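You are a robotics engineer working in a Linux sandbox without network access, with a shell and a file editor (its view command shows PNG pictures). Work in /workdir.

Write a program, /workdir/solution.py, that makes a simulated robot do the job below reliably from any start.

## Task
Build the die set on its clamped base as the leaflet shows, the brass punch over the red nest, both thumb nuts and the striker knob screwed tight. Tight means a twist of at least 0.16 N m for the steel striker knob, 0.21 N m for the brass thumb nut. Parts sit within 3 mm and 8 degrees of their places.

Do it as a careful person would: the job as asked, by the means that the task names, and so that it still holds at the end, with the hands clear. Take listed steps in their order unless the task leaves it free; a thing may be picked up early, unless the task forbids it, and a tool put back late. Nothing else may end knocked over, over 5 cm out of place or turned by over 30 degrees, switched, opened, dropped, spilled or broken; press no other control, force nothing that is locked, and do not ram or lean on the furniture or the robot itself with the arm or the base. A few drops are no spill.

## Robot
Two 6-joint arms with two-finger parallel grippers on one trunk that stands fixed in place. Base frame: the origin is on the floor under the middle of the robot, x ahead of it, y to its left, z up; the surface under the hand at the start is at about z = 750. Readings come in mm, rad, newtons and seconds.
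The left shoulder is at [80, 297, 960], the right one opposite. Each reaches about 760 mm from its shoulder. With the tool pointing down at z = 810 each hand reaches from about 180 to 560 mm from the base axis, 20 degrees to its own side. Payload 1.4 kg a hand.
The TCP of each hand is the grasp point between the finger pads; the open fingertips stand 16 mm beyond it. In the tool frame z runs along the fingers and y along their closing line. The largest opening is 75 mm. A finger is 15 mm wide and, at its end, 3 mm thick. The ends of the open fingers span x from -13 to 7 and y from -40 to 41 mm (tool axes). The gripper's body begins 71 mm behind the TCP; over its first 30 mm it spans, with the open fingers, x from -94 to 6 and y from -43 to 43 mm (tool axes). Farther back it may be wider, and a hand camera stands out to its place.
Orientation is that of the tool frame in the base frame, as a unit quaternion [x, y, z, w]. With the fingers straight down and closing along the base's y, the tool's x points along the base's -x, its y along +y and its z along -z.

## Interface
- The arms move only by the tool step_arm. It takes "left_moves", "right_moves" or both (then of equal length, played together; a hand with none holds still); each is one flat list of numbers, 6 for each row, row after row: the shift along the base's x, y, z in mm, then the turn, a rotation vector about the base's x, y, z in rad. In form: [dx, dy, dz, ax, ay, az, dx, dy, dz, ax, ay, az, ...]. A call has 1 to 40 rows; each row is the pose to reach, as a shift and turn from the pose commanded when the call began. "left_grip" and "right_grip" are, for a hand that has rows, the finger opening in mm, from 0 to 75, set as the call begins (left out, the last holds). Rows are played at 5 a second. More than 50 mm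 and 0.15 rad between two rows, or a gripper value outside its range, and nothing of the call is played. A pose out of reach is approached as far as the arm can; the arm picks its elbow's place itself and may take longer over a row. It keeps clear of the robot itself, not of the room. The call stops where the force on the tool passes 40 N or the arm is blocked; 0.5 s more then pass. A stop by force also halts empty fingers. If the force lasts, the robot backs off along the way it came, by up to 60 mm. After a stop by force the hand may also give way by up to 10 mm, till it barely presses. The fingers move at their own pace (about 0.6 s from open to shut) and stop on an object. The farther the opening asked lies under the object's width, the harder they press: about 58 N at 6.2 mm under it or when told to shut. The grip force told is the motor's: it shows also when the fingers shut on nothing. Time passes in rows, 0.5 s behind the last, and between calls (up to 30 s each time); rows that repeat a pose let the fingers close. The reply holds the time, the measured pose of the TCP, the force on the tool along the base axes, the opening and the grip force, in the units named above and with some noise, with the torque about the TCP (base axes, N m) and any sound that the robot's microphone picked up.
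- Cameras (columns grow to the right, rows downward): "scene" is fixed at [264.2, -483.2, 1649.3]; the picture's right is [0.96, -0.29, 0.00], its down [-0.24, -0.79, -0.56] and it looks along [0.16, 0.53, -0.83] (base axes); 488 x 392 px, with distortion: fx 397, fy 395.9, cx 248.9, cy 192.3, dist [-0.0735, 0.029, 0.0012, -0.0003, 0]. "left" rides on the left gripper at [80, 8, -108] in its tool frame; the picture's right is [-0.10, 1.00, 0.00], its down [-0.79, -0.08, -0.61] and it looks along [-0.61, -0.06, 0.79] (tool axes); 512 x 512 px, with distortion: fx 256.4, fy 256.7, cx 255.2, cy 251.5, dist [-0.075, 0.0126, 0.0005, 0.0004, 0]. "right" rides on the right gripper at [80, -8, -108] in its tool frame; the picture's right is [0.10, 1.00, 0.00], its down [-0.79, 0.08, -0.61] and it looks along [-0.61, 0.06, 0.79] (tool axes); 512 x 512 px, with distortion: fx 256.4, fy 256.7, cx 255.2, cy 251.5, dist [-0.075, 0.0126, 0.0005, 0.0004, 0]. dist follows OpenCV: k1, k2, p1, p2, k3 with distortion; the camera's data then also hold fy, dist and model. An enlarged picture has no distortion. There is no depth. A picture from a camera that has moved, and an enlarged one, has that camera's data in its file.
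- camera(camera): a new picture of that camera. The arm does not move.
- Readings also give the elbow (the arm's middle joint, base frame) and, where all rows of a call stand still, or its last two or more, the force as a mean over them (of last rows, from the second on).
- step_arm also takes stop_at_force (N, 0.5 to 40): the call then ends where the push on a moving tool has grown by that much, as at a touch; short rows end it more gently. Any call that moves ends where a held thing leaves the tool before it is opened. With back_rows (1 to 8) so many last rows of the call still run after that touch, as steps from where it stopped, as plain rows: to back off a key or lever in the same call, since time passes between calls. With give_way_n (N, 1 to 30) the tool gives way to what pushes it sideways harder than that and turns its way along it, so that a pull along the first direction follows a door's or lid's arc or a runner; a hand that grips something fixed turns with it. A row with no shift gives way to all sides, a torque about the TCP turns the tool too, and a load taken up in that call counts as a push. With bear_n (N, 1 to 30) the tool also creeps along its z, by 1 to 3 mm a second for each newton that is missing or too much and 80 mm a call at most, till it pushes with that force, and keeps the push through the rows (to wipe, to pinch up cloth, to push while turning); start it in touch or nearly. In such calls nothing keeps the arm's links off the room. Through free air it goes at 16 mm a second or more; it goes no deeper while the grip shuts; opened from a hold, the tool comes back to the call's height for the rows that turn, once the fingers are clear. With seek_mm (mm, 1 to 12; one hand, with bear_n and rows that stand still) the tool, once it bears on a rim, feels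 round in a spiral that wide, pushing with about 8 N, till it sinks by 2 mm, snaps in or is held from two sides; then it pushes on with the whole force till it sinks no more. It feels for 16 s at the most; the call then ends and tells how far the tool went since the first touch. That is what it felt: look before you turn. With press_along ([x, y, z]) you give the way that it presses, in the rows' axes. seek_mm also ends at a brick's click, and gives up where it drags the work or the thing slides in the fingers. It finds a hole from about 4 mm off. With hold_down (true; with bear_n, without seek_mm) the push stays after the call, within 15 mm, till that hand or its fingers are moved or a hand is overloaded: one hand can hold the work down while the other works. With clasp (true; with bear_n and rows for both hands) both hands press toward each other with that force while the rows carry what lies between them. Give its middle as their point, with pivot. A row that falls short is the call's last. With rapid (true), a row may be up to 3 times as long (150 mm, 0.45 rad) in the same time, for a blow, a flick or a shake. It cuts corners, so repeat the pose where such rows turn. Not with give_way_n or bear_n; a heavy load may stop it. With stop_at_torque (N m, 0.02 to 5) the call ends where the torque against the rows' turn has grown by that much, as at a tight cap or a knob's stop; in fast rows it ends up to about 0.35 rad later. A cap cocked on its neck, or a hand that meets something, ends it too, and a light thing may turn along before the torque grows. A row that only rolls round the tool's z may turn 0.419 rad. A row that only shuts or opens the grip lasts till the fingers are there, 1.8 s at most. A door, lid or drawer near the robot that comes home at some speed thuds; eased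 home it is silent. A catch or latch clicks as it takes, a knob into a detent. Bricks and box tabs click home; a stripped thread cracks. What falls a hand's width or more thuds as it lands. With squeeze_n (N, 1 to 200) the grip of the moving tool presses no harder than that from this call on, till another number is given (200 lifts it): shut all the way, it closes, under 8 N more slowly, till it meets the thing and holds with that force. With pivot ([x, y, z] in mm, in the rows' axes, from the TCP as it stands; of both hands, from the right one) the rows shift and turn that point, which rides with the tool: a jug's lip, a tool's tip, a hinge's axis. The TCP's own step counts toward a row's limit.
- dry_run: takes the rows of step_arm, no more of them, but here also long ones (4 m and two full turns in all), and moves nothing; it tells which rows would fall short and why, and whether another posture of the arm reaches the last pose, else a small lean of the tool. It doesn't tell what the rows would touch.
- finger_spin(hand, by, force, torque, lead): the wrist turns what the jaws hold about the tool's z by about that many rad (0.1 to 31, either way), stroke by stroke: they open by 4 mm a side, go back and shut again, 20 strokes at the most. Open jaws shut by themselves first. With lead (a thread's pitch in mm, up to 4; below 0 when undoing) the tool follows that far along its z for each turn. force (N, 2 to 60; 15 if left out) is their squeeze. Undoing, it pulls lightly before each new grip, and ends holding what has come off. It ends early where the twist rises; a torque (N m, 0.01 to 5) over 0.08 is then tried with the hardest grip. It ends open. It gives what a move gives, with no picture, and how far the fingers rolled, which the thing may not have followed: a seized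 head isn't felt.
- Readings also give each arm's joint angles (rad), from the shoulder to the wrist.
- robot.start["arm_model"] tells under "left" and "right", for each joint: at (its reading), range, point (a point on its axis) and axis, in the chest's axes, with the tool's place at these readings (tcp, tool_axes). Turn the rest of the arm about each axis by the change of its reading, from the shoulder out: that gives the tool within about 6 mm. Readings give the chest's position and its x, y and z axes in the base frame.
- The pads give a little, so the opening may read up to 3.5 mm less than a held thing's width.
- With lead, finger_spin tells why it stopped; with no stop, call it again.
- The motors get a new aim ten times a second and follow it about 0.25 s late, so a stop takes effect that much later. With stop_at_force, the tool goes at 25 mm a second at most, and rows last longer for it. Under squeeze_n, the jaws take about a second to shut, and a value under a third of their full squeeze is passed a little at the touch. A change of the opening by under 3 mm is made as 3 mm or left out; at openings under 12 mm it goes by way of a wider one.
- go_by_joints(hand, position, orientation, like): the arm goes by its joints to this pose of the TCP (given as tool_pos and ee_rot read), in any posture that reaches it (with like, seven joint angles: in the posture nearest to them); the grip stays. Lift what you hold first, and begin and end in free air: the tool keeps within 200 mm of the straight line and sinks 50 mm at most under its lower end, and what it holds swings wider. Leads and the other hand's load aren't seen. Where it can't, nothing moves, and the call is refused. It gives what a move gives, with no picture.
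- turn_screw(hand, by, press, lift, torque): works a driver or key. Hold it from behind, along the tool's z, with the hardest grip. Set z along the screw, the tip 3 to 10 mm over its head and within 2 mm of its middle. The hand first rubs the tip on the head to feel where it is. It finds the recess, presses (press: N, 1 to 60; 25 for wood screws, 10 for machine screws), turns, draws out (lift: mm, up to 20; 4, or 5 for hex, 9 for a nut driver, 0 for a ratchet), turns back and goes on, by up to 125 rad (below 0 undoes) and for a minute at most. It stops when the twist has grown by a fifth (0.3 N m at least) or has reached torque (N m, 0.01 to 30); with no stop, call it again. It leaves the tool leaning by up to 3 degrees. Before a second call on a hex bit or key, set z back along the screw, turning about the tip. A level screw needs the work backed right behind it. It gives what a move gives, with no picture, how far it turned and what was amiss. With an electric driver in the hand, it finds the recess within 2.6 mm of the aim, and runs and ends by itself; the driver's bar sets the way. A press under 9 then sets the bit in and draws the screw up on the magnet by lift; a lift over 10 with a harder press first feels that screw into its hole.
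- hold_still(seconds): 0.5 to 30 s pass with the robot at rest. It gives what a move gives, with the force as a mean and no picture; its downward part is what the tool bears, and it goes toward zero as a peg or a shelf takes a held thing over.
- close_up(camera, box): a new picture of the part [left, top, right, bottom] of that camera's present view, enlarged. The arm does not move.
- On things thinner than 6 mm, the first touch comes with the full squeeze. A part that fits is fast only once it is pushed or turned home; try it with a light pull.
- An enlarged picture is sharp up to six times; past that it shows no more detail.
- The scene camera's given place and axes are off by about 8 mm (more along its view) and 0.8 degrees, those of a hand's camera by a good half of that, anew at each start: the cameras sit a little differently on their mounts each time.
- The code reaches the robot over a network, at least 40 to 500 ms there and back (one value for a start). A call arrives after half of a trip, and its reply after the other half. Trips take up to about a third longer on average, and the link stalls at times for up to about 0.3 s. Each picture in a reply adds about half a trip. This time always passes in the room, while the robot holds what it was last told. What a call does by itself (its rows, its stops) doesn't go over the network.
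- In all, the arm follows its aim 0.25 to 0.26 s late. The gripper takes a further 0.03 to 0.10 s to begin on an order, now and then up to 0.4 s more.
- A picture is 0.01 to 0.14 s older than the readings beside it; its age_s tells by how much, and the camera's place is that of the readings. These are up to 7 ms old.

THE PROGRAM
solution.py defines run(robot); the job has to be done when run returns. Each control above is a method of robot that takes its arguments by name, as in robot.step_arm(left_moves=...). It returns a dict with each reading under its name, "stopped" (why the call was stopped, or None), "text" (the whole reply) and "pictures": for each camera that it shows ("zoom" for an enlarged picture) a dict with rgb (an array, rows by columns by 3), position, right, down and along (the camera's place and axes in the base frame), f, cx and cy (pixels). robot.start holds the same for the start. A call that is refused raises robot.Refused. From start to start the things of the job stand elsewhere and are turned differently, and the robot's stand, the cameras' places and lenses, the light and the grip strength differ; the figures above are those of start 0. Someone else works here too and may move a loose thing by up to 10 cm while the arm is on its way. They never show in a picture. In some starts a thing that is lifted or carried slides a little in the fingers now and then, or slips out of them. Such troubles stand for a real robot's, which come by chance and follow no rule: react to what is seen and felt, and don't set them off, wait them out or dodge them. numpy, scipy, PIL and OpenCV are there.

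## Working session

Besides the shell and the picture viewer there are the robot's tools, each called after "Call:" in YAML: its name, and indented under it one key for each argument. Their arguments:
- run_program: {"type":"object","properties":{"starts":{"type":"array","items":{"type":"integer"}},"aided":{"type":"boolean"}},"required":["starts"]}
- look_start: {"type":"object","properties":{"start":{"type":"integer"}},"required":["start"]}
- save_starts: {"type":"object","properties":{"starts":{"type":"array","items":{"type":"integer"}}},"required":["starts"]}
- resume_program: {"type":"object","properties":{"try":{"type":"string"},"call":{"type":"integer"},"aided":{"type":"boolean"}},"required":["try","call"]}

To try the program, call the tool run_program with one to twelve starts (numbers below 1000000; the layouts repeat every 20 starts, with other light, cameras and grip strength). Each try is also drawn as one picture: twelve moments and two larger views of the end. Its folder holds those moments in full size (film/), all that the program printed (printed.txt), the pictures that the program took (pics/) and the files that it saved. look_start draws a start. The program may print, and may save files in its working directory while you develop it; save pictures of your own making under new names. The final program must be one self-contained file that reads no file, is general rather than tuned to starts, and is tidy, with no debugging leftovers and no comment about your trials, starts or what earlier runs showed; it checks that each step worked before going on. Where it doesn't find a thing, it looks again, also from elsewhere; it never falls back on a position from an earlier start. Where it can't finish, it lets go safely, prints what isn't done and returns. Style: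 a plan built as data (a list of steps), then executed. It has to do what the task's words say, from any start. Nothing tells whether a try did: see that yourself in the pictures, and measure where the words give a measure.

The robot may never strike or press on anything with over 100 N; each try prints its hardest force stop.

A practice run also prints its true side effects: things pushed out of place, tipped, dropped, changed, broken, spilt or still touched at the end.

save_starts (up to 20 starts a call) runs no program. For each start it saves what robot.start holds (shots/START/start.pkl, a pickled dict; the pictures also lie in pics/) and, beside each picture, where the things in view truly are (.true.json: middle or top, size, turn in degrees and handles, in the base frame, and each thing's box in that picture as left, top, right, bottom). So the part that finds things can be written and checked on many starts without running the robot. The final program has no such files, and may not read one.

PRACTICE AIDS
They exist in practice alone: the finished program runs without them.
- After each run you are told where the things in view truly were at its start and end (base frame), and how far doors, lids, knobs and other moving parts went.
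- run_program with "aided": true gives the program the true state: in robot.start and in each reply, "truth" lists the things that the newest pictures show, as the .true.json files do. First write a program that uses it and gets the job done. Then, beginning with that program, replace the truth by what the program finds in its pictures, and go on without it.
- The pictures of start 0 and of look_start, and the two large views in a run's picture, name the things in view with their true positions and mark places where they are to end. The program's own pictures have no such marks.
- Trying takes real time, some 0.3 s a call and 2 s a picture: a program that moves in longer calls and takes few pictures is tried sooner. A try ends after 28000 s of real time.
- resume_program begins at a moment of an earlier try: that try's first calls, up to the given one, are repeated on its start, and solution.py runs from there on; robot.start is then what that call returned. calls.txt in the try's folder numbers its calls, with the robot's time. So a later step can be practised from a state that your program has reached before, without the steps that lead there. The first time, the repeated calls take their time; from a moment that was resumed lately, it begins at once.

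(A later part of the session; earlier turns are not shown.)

Call:
run_program:
  starts: [212,213,214,215,216,217,218,219,221,224,235,239]
  aided: true

```text
start 212: the program ran to its end; ended at 1636 s after 745 calls; force stops 0; side effects: none; picture: runs/034_start212/film.png
truly, at the start (base frame, mm): silver punch plate middle [565.0, -202.0, 772.0], turned -96.0 degrees; green backing plate middle [650.0, -212.0, 771.0], turned -96.0 degrees; red nest middle [381.0, 207.0, 771.0], turned -100.0 degrees; yellow die spring middle [522.0, 298.0, 789.0], turned -100.0 degrees; bronze bush middle [501.0, 184.0, 774.0], turned -100.0 degrees; brass punch middle [593.0, -62.0, 775.0], turned -93.0 degrees; blue nest middle [400.0, 317.0, 771.0], turned -100.0 degrees; yellow die spring middle [513.0, 241.0, 789.0], turned -100.0 degrees; bronze bush middle [442.0, 194.0, 774.0], turned -100.0 degrees; black punch middle [599.0, 48.0, 775.0], turned -93.0 degrees; steel striker knob middle [596.0, -7.0, 789.0], turned -93.0 degrees; brass thumb nut middle [461.0, 309.0, 766.0], turned -100.0 degrees; brass thumb nut middle [451.0, 252.0, 766.0], turned -100.0 degrees; plate rest middle [610.0, -207.0, 758.0], turned -96.0 degrees; wooden peg board middle [449.0, 252.0, 763.0], turned -100.0 degrees; steel weight middle [460.0, 434.0, 759.0], turned -90.0 degrees
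truly, at the end (base frame, mm): silver punch plate middle [484.0, 10.0, 842.0], turned -90.0 degrees; green backing plate middle [484.0, 10.0, 863.0], turned -90.0 degrees; red nest middle [484.0, 33.0, 772.0], turned -79.0 degrees; yellow die spring middle [484.0, 74.0, 798.0], turned -148.0 degrees; bronze bush middle [484.0, -54.0, 843.0], turned -130.0 degrees; brass punch middle [484.0, 33.0, 839.0], turned -120.0 degrees; blue nest middle [484.0, -13.0, 772.0], turned 150.0 degrees; yellow die spring middle [484.0, -54.0, 798.0], turned -139.0 degrees; bronze bush middle [484.0, 74.0, 843.0], turned -154.0 degrees; black punch middle [485.0, -13.0, 839.0], turned -134.0 degrees; steel striker knob middle [484.0, 10.0, 874.0], turned -129.0 degrees; brass thumb nut middle [484.0, -54.0, 876.0], turned -116.0 degrees; brass thumb nut middle [484.0, 74.0, 876.0], turned -62.0 degrees; steel weight middle [460.0, 434.0, 759.0], turned -90.0 degrees; wooden peg board middle [450.0, 252.0, 763.0], turned -100.0 degrees; steel weight middle [460.0, 490.0, 759.0], turned -90.0 degrees

start 213: the program ran to its end; ended at 1820 s after 775 calls; force stops 0; side effects: none; picture: runs/034_start213/film.png
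truly, at the start (base frame, mm): silver punch plate middle [537.0, -204.0, 772.0], turned -125.0 degrees; green backing plate middle [607.0, -252.0, 771.0], turned -125.0 degrees; red nest middle [398.0, 218.0, 771.0], turned -118.0 degrees; yellow die spring middle [561.0, 261.0, 789.0], turned -118.0 degrees; bronze bush middle [505.0, 159.0, 774.0], turned -118.0 degrees; brass punch middle [613.0, -36.0, 775.0], turned -83.0 degrees; blue nest middle [450.0, 317.0, 771.0], turned -118.0 degrees; yellow die spring middle [534.0, 210.0, 789.0], turned -118.0 degrees; bronze bush middle [452.0, 187.0, 774.0], turned -118.0 degrees; black punch middle [601.0, 74.0, 775.0], turned -83.0 degrees; steel striker knob middle [607.0, 19.0, 789.0], turned -83.0 degrees; brass thumb nut middle [506.0, 290.0, 766.0], turned -118.0 degrees; brass thumb nut middle [479.0, 239.0, 766.0], turned -118.0 degrees; plate rest middle [574.0, -229.0, 758.0], turned -125.0 degrees; wooden peg board middle [477.0, 240.0, 763.0], turned -118.0 degrees; steel weight middle [460.0, 434.0, 759.0], turned -90.0 degrees
truly, at the end (base frame, mm): silver punch plate middle [485.0, 10.0, 842.0], turned -90.0 degrees; green backing plate middle [484.0, 10.0, 863.0], turned -90.0 degrees; red nest middle [484.0, 32.0, 772.0], turned -40.0 degrees; yellow die spring middle [484.0, 74.0, 798.0], turned -159.0 degrees; bronze bush middle [484.0, -54.0, 843.0], turned -150.0 degrees; blue nest middle [484.0, -13.0, 772.0], turned 180.0 degrees; yellow die spring middle [484.0, -54.0, 798.0], turned -120.0 degrees; bronze bush middle [484.0, 74.0, 843.0], turned -169.0 degrees; steel striker knob middle [484.0, 10.0, 874.0], turned -8.0 degrees; brass thumb nut middle [484.0, -54.0, 876.0], turned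 170.0 degrees; brass thumb nut middle [484.0, 74.0, 876.0], turned -86.0 degrees; steel weight middle [460.0, 434.0, 759.0], turned -90.0 degrees; wooden peg board middle [477.0, 240.0, 763.0], turned -118.0 degrees; steel weight middle [460.0, 490.0, 759.0], turned -90.0 degrees; gold collar middle [520.0, 434.0, 758.0], turned -90.0 degrees; steel weight middle [460.0, 546.0, 759.0], turned -90.0 degrees

start 214: the program ran to its end; ended at 1795 s after 804 calls; force stops 0; side effects: none; picture: runs/034_start214/film.png
truly, at the start (base frame, mm): silver punch plate middle [458.0, -275.0, 772.0], turned -86.0 degrees; green backing plate middle [543.0, -269.0, 771.0], turned -86.0 degrees; red nest middle [385.0, 154.0, 771.0], turned -61.0 degrees; yellow die spring middle [439.0, 313.0, 789.0], turned -61.0 degrees; bronze bush middle [493.0, 210.0, 774.0], turned -61.0 degrees; brass punch middle [633.0, -14.0, 775.0], turned -68.0 degrees; blue nest middle [331.0, 252.0, 771.0], turned -61.0 degrees; yellow die spring middle [467.0, 262.0, 789.0], turned -61.0 degrees; bronze bush middle [440.0, 182.0, 774.0], turned -61.0 degrees; black punch middle [592.0, 88.0, 775.0], turned -68.0 degrees; steel striker knob middle [612.0, 37.0, 789.0], turned -68.0 degrees; brass thumb nut middle [384.0, 283.0, 766.0], turned -61.0 degrees; brass thumb nut middle [412.0, 232.0, 766.0], turned -61.0 degrees; plate rest middle [503.0, -272.0, 758.0], turned -86.0 degrees; wooden peg board middle [410.0, 231.0, 763.0], turned -61.0 degrees; steel weight middle [460.0, 434.0, 759.0], turned -90.0 degrees
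truly, at the end (base frame, mm): silver punch plate middle [484.0, 9.0, 842.0], turned 90.0 degrees; green backing plate middle [484.0, 11.0, 863.0], turned -90.0 degrees; red nest middle [484.0, 33.0, 772.0], turned -111.0 degrees; yellow die spring middle [484.0, 73.0, 798.0], turned -77.0 degrees; bronze bush middle [484.0, -54.0, 843.0], turned -79.0 degrees; brass punch middle [484.0, -13.0, 839.0], turned -140.0 degrees; blue nest middle [484.0, -13.0, 772.0], turned -91.0 degrees; yellow die spring middle [484.0, -54.0, 798.0], turned -94.0 degrees; bronze bush middle [484.0, 74.0, 843.0], turned -121.0 degrees; black punch middle [484.0, 32.0, 839.0], turned -139.0 degrees; steel striker knob middle [484.0, 11.0, 874.0], turned -78.0 degrees; brass thumb nut middle [484.0, -54.0, 876.0], turned -98.0 degrees; brass thumb nut middle [484.0, 74.0, 876.0], turned -49.0 degrees; wooden peg board middle [411.0, 231.0, 763.0], turned -61.0 degrees; steel weight middle [460.0, 434.0, 759.0], turned -90.0 degrees; steel weight middle [460.0, 490.0, 759.0], turned -90.0 degrees

start 215: the program ran to its end; ended at 1740 s after 782 calls; force stops 0; side effects: none; picture: runs/034_start215/film.png
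truly, at the start (base frame, mm): silver punch plate middle [433.0, -302.0, 772.0], turned -105.0 degrees; green backing plate middle [515.0, -325.0, 771.0], turned -105.0 degrees; red nest middle [406.0, 114.0, 771.0], turned -89.0 degrees; yellow die spring middle [529.0, 229.0, 789.0], turned -89.0 degrees; bronze bush middle [529.0, 113.0, 774.0], turned -89.0 degrees; brass punch middle [651.0, -199.0, 775.0], turned -77.0 degrees; blue nest middle [405.0, 226.0, 771.0], turned -89.0 degrees; yellow die spring middle [530.0, 171.0, 789.0], turned -89.0 degrees; bronze bush middle [469.0, 112.0, 774.0], turned -89.0 degrees; black punch middle [626.0, -92.0, 775.0], turned -77.0 degrees; steel striker knob middle [638.0, -145.0, 789.0], turned -77.0 degrees; brass thumb nut middle [467.0, 228.0, 766.0], turned -89.0 degrees; brass thumb nut middle [468.0, 170.0, 766.0], turned -89.0 degrees; steel weight middle [460.0, 446.0, 759.0], turned -90.0 degrees; steel weight middle [460.0, 390.0, 759.0], turned -90.0 degrees; steel weight middle [460.0, 334.0, 759.0], turned -90.0 degrees
truly, at the end (base frame, mm): silver punch plate middle [484.0, -90.0, 842.0], turned -90.0 degrees; green backing plate middle [484.0, -91.0, 863.0], turned -90.0 degrees; red nest middle [484.0, -67.0, 772.0], turned -160.0 degrees; yellow die spring middle [484.0, -26.0, 798.0], turned -60.0 degrees; bronze bush middle [484.0, -154.0, 843.0], turned -170.0 degrees; brass punch middle [485.0, -67.0, 839.0], turned -100.0 degrees; blue nest middle [484.0, -113.0, 772.0], turned -119.0 degrees; yellow die spring middle [483.0, -154.0, 798.0], turned -102.0 degrees; bronze bush middle [484.0, -26.0, 843.0], turned -108.0 degrees; black punch middle [484.0, -112.0, 839.0], turned 179.0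 degrees; steel striker knob middle [484.0, -91.0, 874.0], turned -113.0 degrees; brass thumb nut middle [484.0, -154.0, 876.0], turned -126.0 degrees; brass thumb nut middle [484.0, -26.0, 876.0], turned -98.0 degrees; steel weight middle [460.0, 334.0, 759.0], turned -90.0 degrees; steel weight middle [460.0, 390.0, 759.0], turned -90.0 degrees; steel weight middle [460.0, 446.0, 759.0], turned -90.0 degrees

start 216: the program ran to its end; ended at 1923 s after 744 calls; force stops 0; side effects: none; picture: runs/034_start216/film.png
truly, at the start (base frame, mm): silver punch plate middle [496.0, -282.0, 772.0], turned -56.0 degrees; green backing plate middle [566.0, -234.0, 771.0], turned -56.0 degrees; red nest middle [406.0, 204.0, 771.0], turned -106.0 degrees; yellow die spring middle [557.0, 279.0, 789.0], turned -106.0 degrees; bronze bush middle [523.0, 168.0, 774.0], turned -106.0 degrees; brass punch middle [630.0, -62.0, 775.0], turned -90.0 degrees; blue nest middle [437.0, 312.0, 771.0], turned -106.0 degrees; yellow die spring middle [541.0, 224.0, 789.0], turned -106.0 degrees; bronze bush middle [465.0, 185.0, 774.0], turned -106.0 degrees; black punch middle [630.0, 48.0, 775.0], turned -90.0 degrees; steel striker knob middle [630.0, -7.0, 789.0], turned -90.0 degrees; brass thumb nut middle [497.0, 297.0, 766.0], turned -106.0 degrees; brass thumb nut middle [481.0, 241.0, 766.0], turned -106.0 degrees; steel weight middle [460.0, 490.0, 759.0], turned -90.0 degrees; steel weight middle [460.0, 546.0, 759.0], turned -90.0 degrees; steel weight middle [460.0, 434.0, 759.0], turned -90.0 degrees
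truly, at the end (base frame, mm): silver punch plate middle [485.0, 9.0, 842.0], turned 90.0 degrees; green backing plate middle [484.0, 10.0, 863.0], turned 90.0 degrees; red nest middle [484.0, 33.0, 772.0], turned 20.0 degrees; yellow die spring middle [484.0, 73.0, 798.0], turned -120.0 degrees; bronze bush middle [484.0, -54.0, 843.0], turned -132.0 degrees; brass punch middle [485.0, 32.0, 839.0], turned -130.0 degrees; blue nest middle [485.0, -13.0, 772.0], turned -110.0 degrees; yellow die spring middle [484.0, -54.0, 798.0], turned -115.0 degrees; bronze bush middle [484.0, 74.0, 843.0], turned -139.0 degrees; steel striker knob middle [484.0, 10.0, 874.0], turned -90.0 degrees; brass thumb nut middle [484.0, -54.0, 876.0], turned -124.0 degrees; brass thumb nut middle [484.0, 74.0, 876.0], turned -65.0 degrees; steel weight middle [460.0, 434.0, 759.0], turned -90.0 degrees; wooden peg board middle [479.0, 241.0, 763.0], turned -106.0 degrees; steel weight middle [460.0, 490.0, 759.0], turned -90.0 degrees; gold collar middle [520.0, 434.0, 758.0], turned -90.0 degrees

start 217: the program ran to its end; ended at 1818 s after 856 calls; force stops 0; side effects: none; picture: runs/034_start217/film.png
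truly, at the start (base frame, mm): silver punch plate middle [536.0, -221.0, 772.0], turned -92.0 degrees; green backing plate middle [621.0, -225.0, 771.0], turned -92.0 degrees; red nest middle [350.0, 211.0, 771.0], turned -106.0 degrees; yellow die spring middle [500.0, 286.0, 789.0], turned -106.0 degrees; bronze bush middle [466.0, 175.0, 774.0], turned -106.0 degrees; brass punch middle [627.0, -33.0, 775.0], turned -74.0 degrees; blue nest middle [380.0, 318.0, 771.0], turned -106.0 degrees; yellow die spring middle [484.0, 230.0, 789.0], turned -106.0 degrees; bronze bush middle [409.0, 192.0, 774.0], turned -106.0 degrees; black punch middle [597.0, 73.0, 775.0], turned -74.0 degrees; steel striker knob middle [612.0, 20.0, 789.0], turned -74.0 degrees; brass thumb nut middle [441.0, 303.0, 766.0], turned -106.0 degrees; brass thumb nut middle [425.0, 247.0, 766.0], turned -106.0 degrees; plate rest middle [581.0, -223.0, 758.0], turned -92.0 degrees; wooden peg board middle [423.0, 248.0, 763.0], turned -106.0 degrees; steel weight middle [460.0, 434.0, 759.0], turned -90.0 degrees
truly, at the end (base frame, mm): silver punch plate middle [484.0, 9.0, 842.0], turned -90.0 degrees; green backing plate middle [484.0, 9.0, 863.0], turned -90.0 degrees; red nest middle [484.0, 33.0, 772.0], turned -131.0 degrees; yellow die spring middle [484.0, 74.0, 798.0], turned -141.0 degrees; bronze bush middle [484.0, -54.0, 843.0], turned -159.0 degrees; brass punch middle [484.0, 33.0, 839.0], turned -130.0 degrees; blue nest middle [484.0, -13.0, 772.0], turned 159.0 degrees; yellow die spring middle [484.0, -55.0, 798.0], turned -129.0 degrees; bronze bush middle [484.0, 74.0, 843.0], turned -140.0 degrees; black punch middle [484.0, -14.0, 839.0], turned -136.0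 degrees; steel striker knob middle [484.0, 9.0, 874.0], turned -70.0 degrees; brass thumb nut middle [484.0, -54.0, 876.0], turned -124.0 degrees; brass thumb nut middle [484.0, 74.0, 876.0], turned -78.0 degrees; wooden peg board middle [423.0, 248.0, 763.0], turned -106.0 degrees; steel weight middle [460.0, 434.0, 759.0], turned -90.0 degrees; steel weight middle [460.0, 490.0, 759.0], turned -90.0 degrees

start 218: the program ran to its end; ended at 1763 s after 808 calls; force stops 0; side effects: none; picture: runs/034_start218/film.png
truly, at the start (base frame, mm): silver punch plate middle [428.0, -232.0, 772.0], turned -99.0 degrees; green backing plate middle [512.0, -246.0, 771.0], turned -99.0 degrees; red nest middle [418.0, 160.0, 771.0], turned -91.0 degrees; yellow die spring middle [544.0, 272.0, 789.0], turned -91.0 degrees; bronze bush middle [540.0, 156.0, 774.0], turned -91.0 degrees; brass punch middle [648.0, -4.0, 775.0], turned -76.0 degrees; blue nest middle [420.0, 272.0, 771.0], turned -91.0 degrees; yellow die spring middle [543.0, 214.0, 789.0], turned -91.0 degrees; bronze bush middle [480.0, 157.0, 774.0], turned -91.0 degrees; black punch middle [621.0, 102.0, 775.0], turned -76.0 degrees; steel striker knob middle [635.0, 49.0, 789.0], turned -76.0 degrees; brass thumb nut middle [482.0, 273.0, 766.0], turned -91.0 degrees; brass thumb nut middle [481.0, 215.0, 766.0], turned -91.0 degrees; plate rest middle [472.0, -239.0, 758.0], turned -99.0 degrees; steel weight middle [460.0, 490.0, 759.0], turned -90.0 degrees; steel weight middle [460.0, 546.0, 759.0], turned -90.0 degrees
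truly, at the end (base frame, mm): silver punch plate middle [484.0, 10.0, 842.0], turned -90.0 degrees; green backing plate middle [484.0, 10.0, 863.0], turned -90.0 degrees; red nest middle [484.0, 33.0, 772.0], turned 0.0 degrees; yellow die spring middle [485.0, 74.0, 798.0], turned 149.0 degrees; bronze bush middle [484.0, -54.0, 843.0], turned -110.0 degrees; brass punch middle [484.0, 33.0, 839.0], turned -140.0 degrees; blue nest middle [484.0, -13.0, 772.0], turned 120.0 degrees; yellow die spring middle [484.0, -54.0, 798.0], turned -123.0 degrees; bronze bush middle [484.0, 74.0, 843.0], turned -150.0 degrees; black punch middle [484.0, -13.0, 839.0], turned -148.0 degrees; steel striker knob middle [484.0, 10.0, 874.0], turned -32.0 degrees; brass thumb nut middle [484.0, -54.0, 876.0], turned -106.0 degrees; brass thumb nut middle [484.0, 74.0, 876.0], turned -65.0 degrees; steel weight middle [460.0, 434.0, 759.0], turned -90.0 degrees; steel weight middle [460.0, 490.0, 759.0], turned -90.0 degrees; wooden peg board middle [479.0, 215.0, 763.0], turned -91.0 degrees

start 219: the program ran to its end; ended at 3046 s after 1358 calls; force stops 0; side effects: none; picture: runs/034_start219/film.png
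truly, at the start (base frame, mm): silver punch plate middle [556.0, -225.0, 772.0], turned -92.0 degrees; green backing plate middle [641.0, -228.0, 771.0], turned -92.0 degrees; red nest middle [446.0, 194.0, 771.0], turned -95.0 degrees; yellow die spring middle [579.0, 297.0, 789.0], turned -95.0 degrees; bronze bush middle [568.0, 182.0, 774.0], turned -95.0 degrees; brass punch middle [570.0, -18.0, 775.0], turned -85.0 degrees; blue nest middle [455.0, 305.0, 771.0], turned -95.0 degrees; yellow die spring middle [574.0, 239.0, 789.0], turned -95.0 degrees; bronze bush middle [508.0, 187.0, 774.0], turned -95.0 degrees; black punch middle [561.0, 92.0, 775.0], turned -85.0 degrees; steel striker knob middle [566.0, 37.0, 789.0], turned -85.0 degrees; brass thumb nut middle [517.0, 302.0, 766.0], turned -95.0 degrees; brass thumb nut middle [513.0, 244.0, 766.0], turned -95.0 degrees; plate rest middle [601.0, -226.0, 758.0], turned -92.0 degrees; steel weight middle [460.0, 490.0, 759.0], turned -90.0 degrees; steel weight middle [460.0, 546.0, 759.0], turned -90.0 degrees
truly, at the end (base frame, mm): silver punch plate middle [484.0, 10.0, 842.0], turned -91.0 degrees; green backing plate middle [485.0, 10.0, 863.0], turned -90.0 degrees; red nest middle [484.0, 33.0, 772.0], turned -70.0 degrees; yellow die spring middle [484.0, 74.0, 798.0], turned -160.0 degrees; bronze bush middle [484.0, -54.0, 843.0], turned -149.0 degrees; brass punch middle [485.0, 32.0, 839.0], turned 170.0 degrees; blue nest middle [484.0, -13.0, 772.0], turned 160.0 degrees; yellow die spring middle [484.0, -54.0, 798.0], turned -130.0 degrees; bronze bush middle [484.0, 74.0, 843.0], turned -169.0 degrees; black punch middle [483.0, -14.0, 839.0], turned -131.0 degrees; steel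 striker knob middle [485.0, 10.0, 874.0], turned 26.0 degrees; brass thumb nut middle [484.0, -54.0, 876.0], turned -116.0 degrees; brass thumb nut middle [484.0, 74.0, 876.0], turned -76.0 degrees; steel weight middle [460.0, 434.0, 759.0], turned -90.0 degrees; steel weight middle [460.0, 490.0, 759.0], turned -90.0 degrees; wooden peg board middle [511.0, 245.0, 763.0], turned -95.0 degrees

start 221: the program ran to its end; ended at 2333 s after 1134 calls; force stops 0; side effects: none; picture: runs/034_start221/film.png
truly, at the start (base frame, mm): silver punch plate middle [442.0, -250.0, 772.0], turned -105.0 degrees; green backing plate middle [524.0, -272.0, 771.0], turned -105.0 degrees; red nest middle [349.0, 220.0, 771.0], turned -103.0 degrees; yellow die spring middle [495.0, 304.0, 789.0], turned -103.0 degrees; bronze bush middle [468.0, 191.0, 774.0], turned -103.0 degrees; brass punch middle [585.0, -16.0, 775.0], turned -83.0 degrees; blue nest middle [374.0, 329.0, 771.0], turned -103.0 degrees; yellow die spring middle [482.0, 247.0, 789.0], turned -103.0 degrees; bronze bush middle [409.0, 204.0, 774.0], turned -103.0 degrees; black punch middle [572.0, 93.0, 775.0], turned -83.0 degrees; steel striker knob middle [579.0, 38.0, 789.0], turned -83.0 degrees; brass thumb nut middle [435.0, 317.0, 766.0], turned -103.0 degrees; brass thumb nut middle [422.0, 261.0, 766.0], turned -103.0 degrees; plate rest middle [486.0, -262.0, 758.0], turned -105.0 degrees; wooden peg board middle [420.0, 261.0, 763.0], turned -103.0 degrees; steel weight middle [460.0, 434.0, 759.0], turned -90.0 degrees
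truly, at the end (base frame, mm): silver punch plate middle [485.0, 10.0, 842.0], turned -90.0 degrees; green backing plate middle [484.0, 10.0, 863.0], turned -90.0 degrees; red nest middle [484.0, 33.0, 772.0], turned 10.0 degrees; yellow die spring middle [484.0, 74.0, 798.0], turned 108.0 degrees; bronze bush middle [484.0, -54.0, 843.0], turned -131.0 degrees; blue nest middle [484.0, -13.0, 772.0], turned -100.0 degrees; yellow die spring middle [484.0, -55.0, 798.0], turned 172.0 degrees; bronze bush middle [484.0, 74.0, 843.0], turned -169.0 degrees; black punch middle [485.0, -13.0, 839.0], turned -151.0 degrees; steel striker knob middle [484.0, 10.0, 874.0], turned -36.0 degrees; brass thumb nut middle [484.0, -54.0, 876.0], turned -95.0 degrees; brass thumb nut middle [484.0, 74.0, 876.0], turned -99.0 degrees; wooden peg board middle [420.0, 261.0, 763.0], turned -103.0 degrees; steel weight middle [460.0, 434.0, 759.0], turned -90.0 degrees; steel weight middle [460.0, 490.0, 759.0], turned -90.0 degrees; plate rest middle [486.0, -262.0, 758.0], turned -105.0 degrees

start 224: the program ran to its end; ended at 2027 s after 760 calls; force stops 0; side effects: none; picture: runs/034_start224/film.png
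truly, at the start (base frame, mm): silver punch plate middle [395.0, -223.0, 772.0], turned -101.0 degrees; green backing plate middle [478.0, -239.0, 771.0], turned -101.0 degrees; red nest middle [373.0, 212.0, 771.0], turned -110.0 degrees; yellow die spring middle [529.0, 276.0, 789.0], turned -110.0 degrees; bronze bush middle [487.0, 168.0, 774.0], turned -110.0 degrees; brass punch middle [608.0, 3.0, 775.0], turned -94.0 degrees; blue nest middle [412.0, 318.0, 771.0], turned -110.0 degrees; yellow die spring middle [509.0, 222.0, 789.0], turned -110.0 degrees; bronze bush middle [430.0, 189.0, 774.0], turned -110.0 degrees; black punch middle [615.0, 113.0, 775.0], turned -94.0 degrees; steel striker knob middle [612.0, 58.0, 789.0], turned -94.0 degrees; brass thumb nut middle [471.0, 298.0, 766.0], turned -110.0 degrees; brass thumb nut middle [450.0, 244.0, 766.0], turned -110.0 degrees; plate rest middle [439.0, -231.0, 758.0], turned -101.0 degrees; wooden peg board middle [449.0, 244.0, 763.0], turned -110.0 degrees; steel weight middle [460.0, 434.0, 759.0], turned -90.0 degrees
truly, at the end (base frame, mm): silver punch plate middle [484.0, 10.0, 842.0], turned -90.0 degrees; green backing plate middle [484.0, 9.0, 863.0], turned -90.0 degrees; red nest middle [485.0, 33.0, 772.0], turned -11.0 degrees; yellow die spring middle [484.0, 74.0, 798.0], turned 171.0 degrees; bronze bush middle [484.0, -54.0, 843.0], turned 178.0 degrees; blue nest middle [484.0, -13.0, 772.0], turned 152.0 degrees; yellow die spring middle [484.0, -54.0, 798.0], turned -172.0 degrees; bronze bush middle [484.0, 74.0, 843.0], turned 160.0 degrees; black punch middle [485.0, -12.0, 839.0], turned -160.0 degrees; steel striker knob middle [484.0, 9.0, 874.0], turned -50.0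 degrees; brass thumb nut middle [484.0, -54.0, 876.0], turned -151.0 degrees; brass thumb nut middle [484.0, 74.0, 876.0], turned -166.0 degrees; steel weight middle [460.0, 434.0, 759.0], turned -90.0 degrees; wooden peg board middle [449.0, 244.0, 763.0], turned -110.0 degrees; plate rest middle [439.0, -231.0, 758.0], turned -101.0 degrees; steel weight middle [460.0, 490.0, 759.0], turned -90.0 degrees

start 235: the program ran to its end; ended at 1885 s after 755 calls; force stops 0; side effects: none; picture: runs/034_start235/film.png
truly, at the start (base frame, mm): silver punch plate middle [433.0, -302.0, 772.0], turned -105.0 degrees; green backing plate middle [515.0, -324.0, 771.0], turned -105.0 degrees; red nest middle [406.0, 114.0, 771.0], turned -89.0 degrees; yellow die spring middle [529.0, 229.0, 789.0], turned -89.0 degrees; bronze bush middle [528.0, 113.0, 774.0], turned -89.0 degrees; brass punch middle [651.0, -199.0, 775.0], turned -77.0 degrees; blue nest middle [405.0, 226.0, 771.0], turned -89.0 degrees; yellow die spring middle [530.0, 171.0, 789.0], turned -89.0 degrees; bronze bush middle [468.0, 112.0, 774.0], turned -89.0 degrees; black punch middle [626.0, -91.0, 775.0], turned -77.0 degrees; steel striker knob middle [638.0, -145.0, 789.0], turned -77.0 degrees; brass thumb nut middle [467.0, 228.0, 766.0], turned -89.0 degrees; brass thumb nut middle [468.0, 170.0, 766.0], turned -89.0 degrees; steel weight middle [460.0, 446.0, 759.0], turned -90.0 degrees; steel weight middle [460.0, 390.0, 759.0], turned -90.0 degrees; steel weight middle [460.0, 334.0, 759.0], turned -90.0 degrees
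truly, at the end (base frame, mm): silver punch plate middle [485.0, -90.0, 842.0], turned -90.0 degrees; green backing plate middle [484.0, -91.0, 863.0], turned -90.0 degrees; red nest middle [484.0, -67.0, 772.0], turned -161.0 degrees; yellow die spring middle [484.0, -25.0, 798.0], turned -96.0 degrees; bronze bush middle [484.0, -154.0, 843.0], turned -170.0 degrees; brass punch middle [485.0, -67.0, 839.0], turned -99.0 degrees; blue nest middle [485.0, -113.0, 772.0], turned -100.0 degrees; yellow die spring middle [484.0, -155.0, 798.0], turned -90.0 degrees; bronze bush middle [484.0, -26.0, 843.0], turned -81.0 degrees; black punch middle [485.0, -113.0, 839.0], turned 180.0 degrees; steel striker knob middle [484.0, -91.0, 874.0], turned -110.0 degrees; brass thumb nut middle [484.0, -154.0, 876.0], turned -105.0 degrees; brass thumb nut middle [484.0, -26.0, 876.0], turned -94.0 degrees; steel weight middle [460.0, 334.0, 759.0], turned -90.0 degrees; steel weight middle [460.0, 390.0, 759.0], turned -90.0 degrees; steel weight middle [460.0, 446.0, 759.0], turned -90.0 degrees

start 239: the program ran to its end; ended at 2890 s after 1469 calls; force stops 0; side effects: none; picture: runs/034_start239/film.png
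truly, at the start (base frame, mm): silver punch plate middle [556.0, -225.0, 772.0], turned -92.0 degrees; green backing plate middle [641.0, -228.0, 771.0], turned -92.0 degrees; red nest middle [446.0, 194.0, 771.0], turned -95.0 degrees; yellow die spring middle [579.0, 297.0, 789.0], turned -95.0 degrees; bronze bush middle [568.0, 182.0, 774.0], turned -95.0 degrees; brass punch middle [570.0, -18.0, 775.0], turned -85.0 degrees; blue nest middle [455.0, 305.0, 771.0], turned -95.0 degrees; yellow die spring middle [574.0, 239.0, 789.0], turned -95.0 degrees; bronze bush middle [508.0, 187.0, 774.0], turned -95.0 degrees; black punch middle [561.0, 92.0, 775.0], turned -85.0 degrees; steel striker knob middle [566.0, 37.0, 789.0], turned -85.0 degrees; brass thumb nut middle [517.0, 302.0, 766.0], turned -95.0 degrees; brass thumb nut middle [513.0, 244.0, 766.0], turned -95.0 degrees; plate rest middle [601.0, -226.0, 758.0], turned -92.0 degrees; steel weight middle [460.0, 490.0, 759.0], turned -90.0 degrees; steel weight middle [460.0, 546.0, 759.0], turned -90.0 degrees
truly, at the end (base frame, mm): silver punch plate middle [485.0, 9.0, 842.0], turned -90.0 degrees; green backing plate middle [484.0, 10.0, 863.0], turned -90.0 degrees; red nest middle [484.0, 33.0, 772.0], turned -79.0 degrees; yellow die spring middle [484.0, 74.0, 798.0], turned -160.0 degrees; bronze bush middle [484.0, -54.0, 843.0], turned -149.0 degrees; brass punch middle [485.0, 32.0, 839.0], turned 173.0 degrees; blue nest middle [484.0, -13.0, 772.0], turned 161.0 degrees; yellow die spring middle [484.0, -54.0, 798.0], turned -136.0 degrees; bronze bush middle [484.0, 74.0, 843.0], turned -169.0 degrees; black punch middle [484.0, -13.0, 839.0], turned -131.0 degrees; steel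 striker knob middle [484.0, 10.0, 874.0], turned 25.0 degrees; brass thumb nut middle [484.0, -54.0, 876.0], turned -122.0 degrees; brass thumb nut middle [484.0, 74.0, 876.0], turned -65.0 degrees; steel weight middle [460.0, 434.0, 759.0], turned -90.0 degrees; steel weight middle [460.0, 490.0, 759.0], turned -90.0 degrees; wooden peg board middle [511.0, 245.0, 763.0], turned -95.0 degrees
```

```bash
cd /workdir; ls; wc -l src/*.py; cat src/i_plan.py
```

```text
dev
pics
runs
shots
solution.py
src
start0
tmp
  301 src/a_geometry.py
  219 src/b_vision.py
  203 src/c_things.py
  197 src/d_arm.py
  219 src/e_scene.py
  114 src/g_skills.py
  572 src/h_job.py
   55 src/i_plan.py
 1880 total
# ---------------------------------------------------------------- the plan

Step = namedtuple("Step", "words skill arguments")

RED, BLUE, ONE_POST, OTHER_POST = POCKET_X, -POCKET_X, POST_X, -POST_X  # along the base, toward the red dot
NUT_TORQUE, KNOB_TORQUE = 0.21, 0.16
FIRST_NUT, SECOND_NUT = Seat("base", ONE_POST, 118, (16,)), Seat("base", OTHER_POST, 118, (16,))
KNOB = Seat("green plate", 0, 2, (8,))

PLAN = [
    Step("find the base and the parts", find_all, ()),
    Step("take the measure of the arms", calibrate, ()),
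    Step("red nest in the pocket by the red dot", put_in, ("red nest", Seat("base", RED, 10, (8,)))),
    Step("blue nest in the pocket by the blue dot", put_in, ("blue nest", Seat("base", BLUE, 10, (8,)))),
    Step("first spring on its post", put_in, ("first spring", Seat("base", ONE_POST, 18, (116, 98)))),
    Step("second spring on its post", put_in, ("second spring", Seat("base", OTHER_POST, 18, (116, 98)))),
    Step("first bush on its spring", put_in, ("first bush", Seat("base", ONE_POST, 78, (56, 38)))),
    Step("second bush on its spring", put_in, ("second bush", Seat("base", OTHER_POST, 78, (56, 38)))),
    Step("silver plate on the bushes", put_in, ("silver plate", Seat("base", 0, 86, (48, 22)))),
    Step("brass punch over the red nest", put_in, ("brass punch", Seat("silver plate", RED, -16, (28,)))),
    Step("black punch over the blue nest", put_in, ("black punch", Seat("silver plate", BLUE, -16, (28,)))),
    Step("green plate on the posts", put_in, ("green plate", Seat("base", 0, 108, (26, 8)))),
    Step("first thumb nut on its post", start_thread, ("first nut", FIRST_NUT)),
    Step("first thumb nut tight", tighten, ("first nut", FIRST_NUT, NUT_TORQUE)),
    Step("second thumb nut on its post", start_thread, ("second nut", SECOND_NUT)),
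    Step("second thumb nut tight", tighten, ("second nut", SECOND_NUT, NUT_TORQUE)),
    Step("striker knob in the green plate", start_thread, ("knob", KNOB)),
    Step("striker knob tight", tighten, ("knob", KNOB, KNOB_TORQUE)),
]
ATTEMPTS = 9


def carry_out(job, step):
    """Try a step till it works. If the same trouble comes twice running, the part is set down and taken anew;
    if it comes four times running, the step is given up."""
    last, repeats = None, 0
    for _ in range(ATTEMPTS):
        try:
            if repeats:
                recover(job, repeats > 1)
            step.skill(job, *step.arguments)
            return True
        except (Trouble, job.robot.Refused) as trouble:
            print(step.words + ":", *trouble.args)
            last, repeats = trouble.args[:1], 1 + repeats * (trouble.args[:1] == last)
            if repeats == 4:
                break
    return False


def run(robot):
    job = Job(robot)
    left = list(itertools.dropwhile(lambda step: carry_out(job, step), PLAN))
    carry_out(job, Step("hands clear", clear_hands, ()))
    print("Not done: " + "; ".join(step.words for step in left) if left else "The die set is built.")
```

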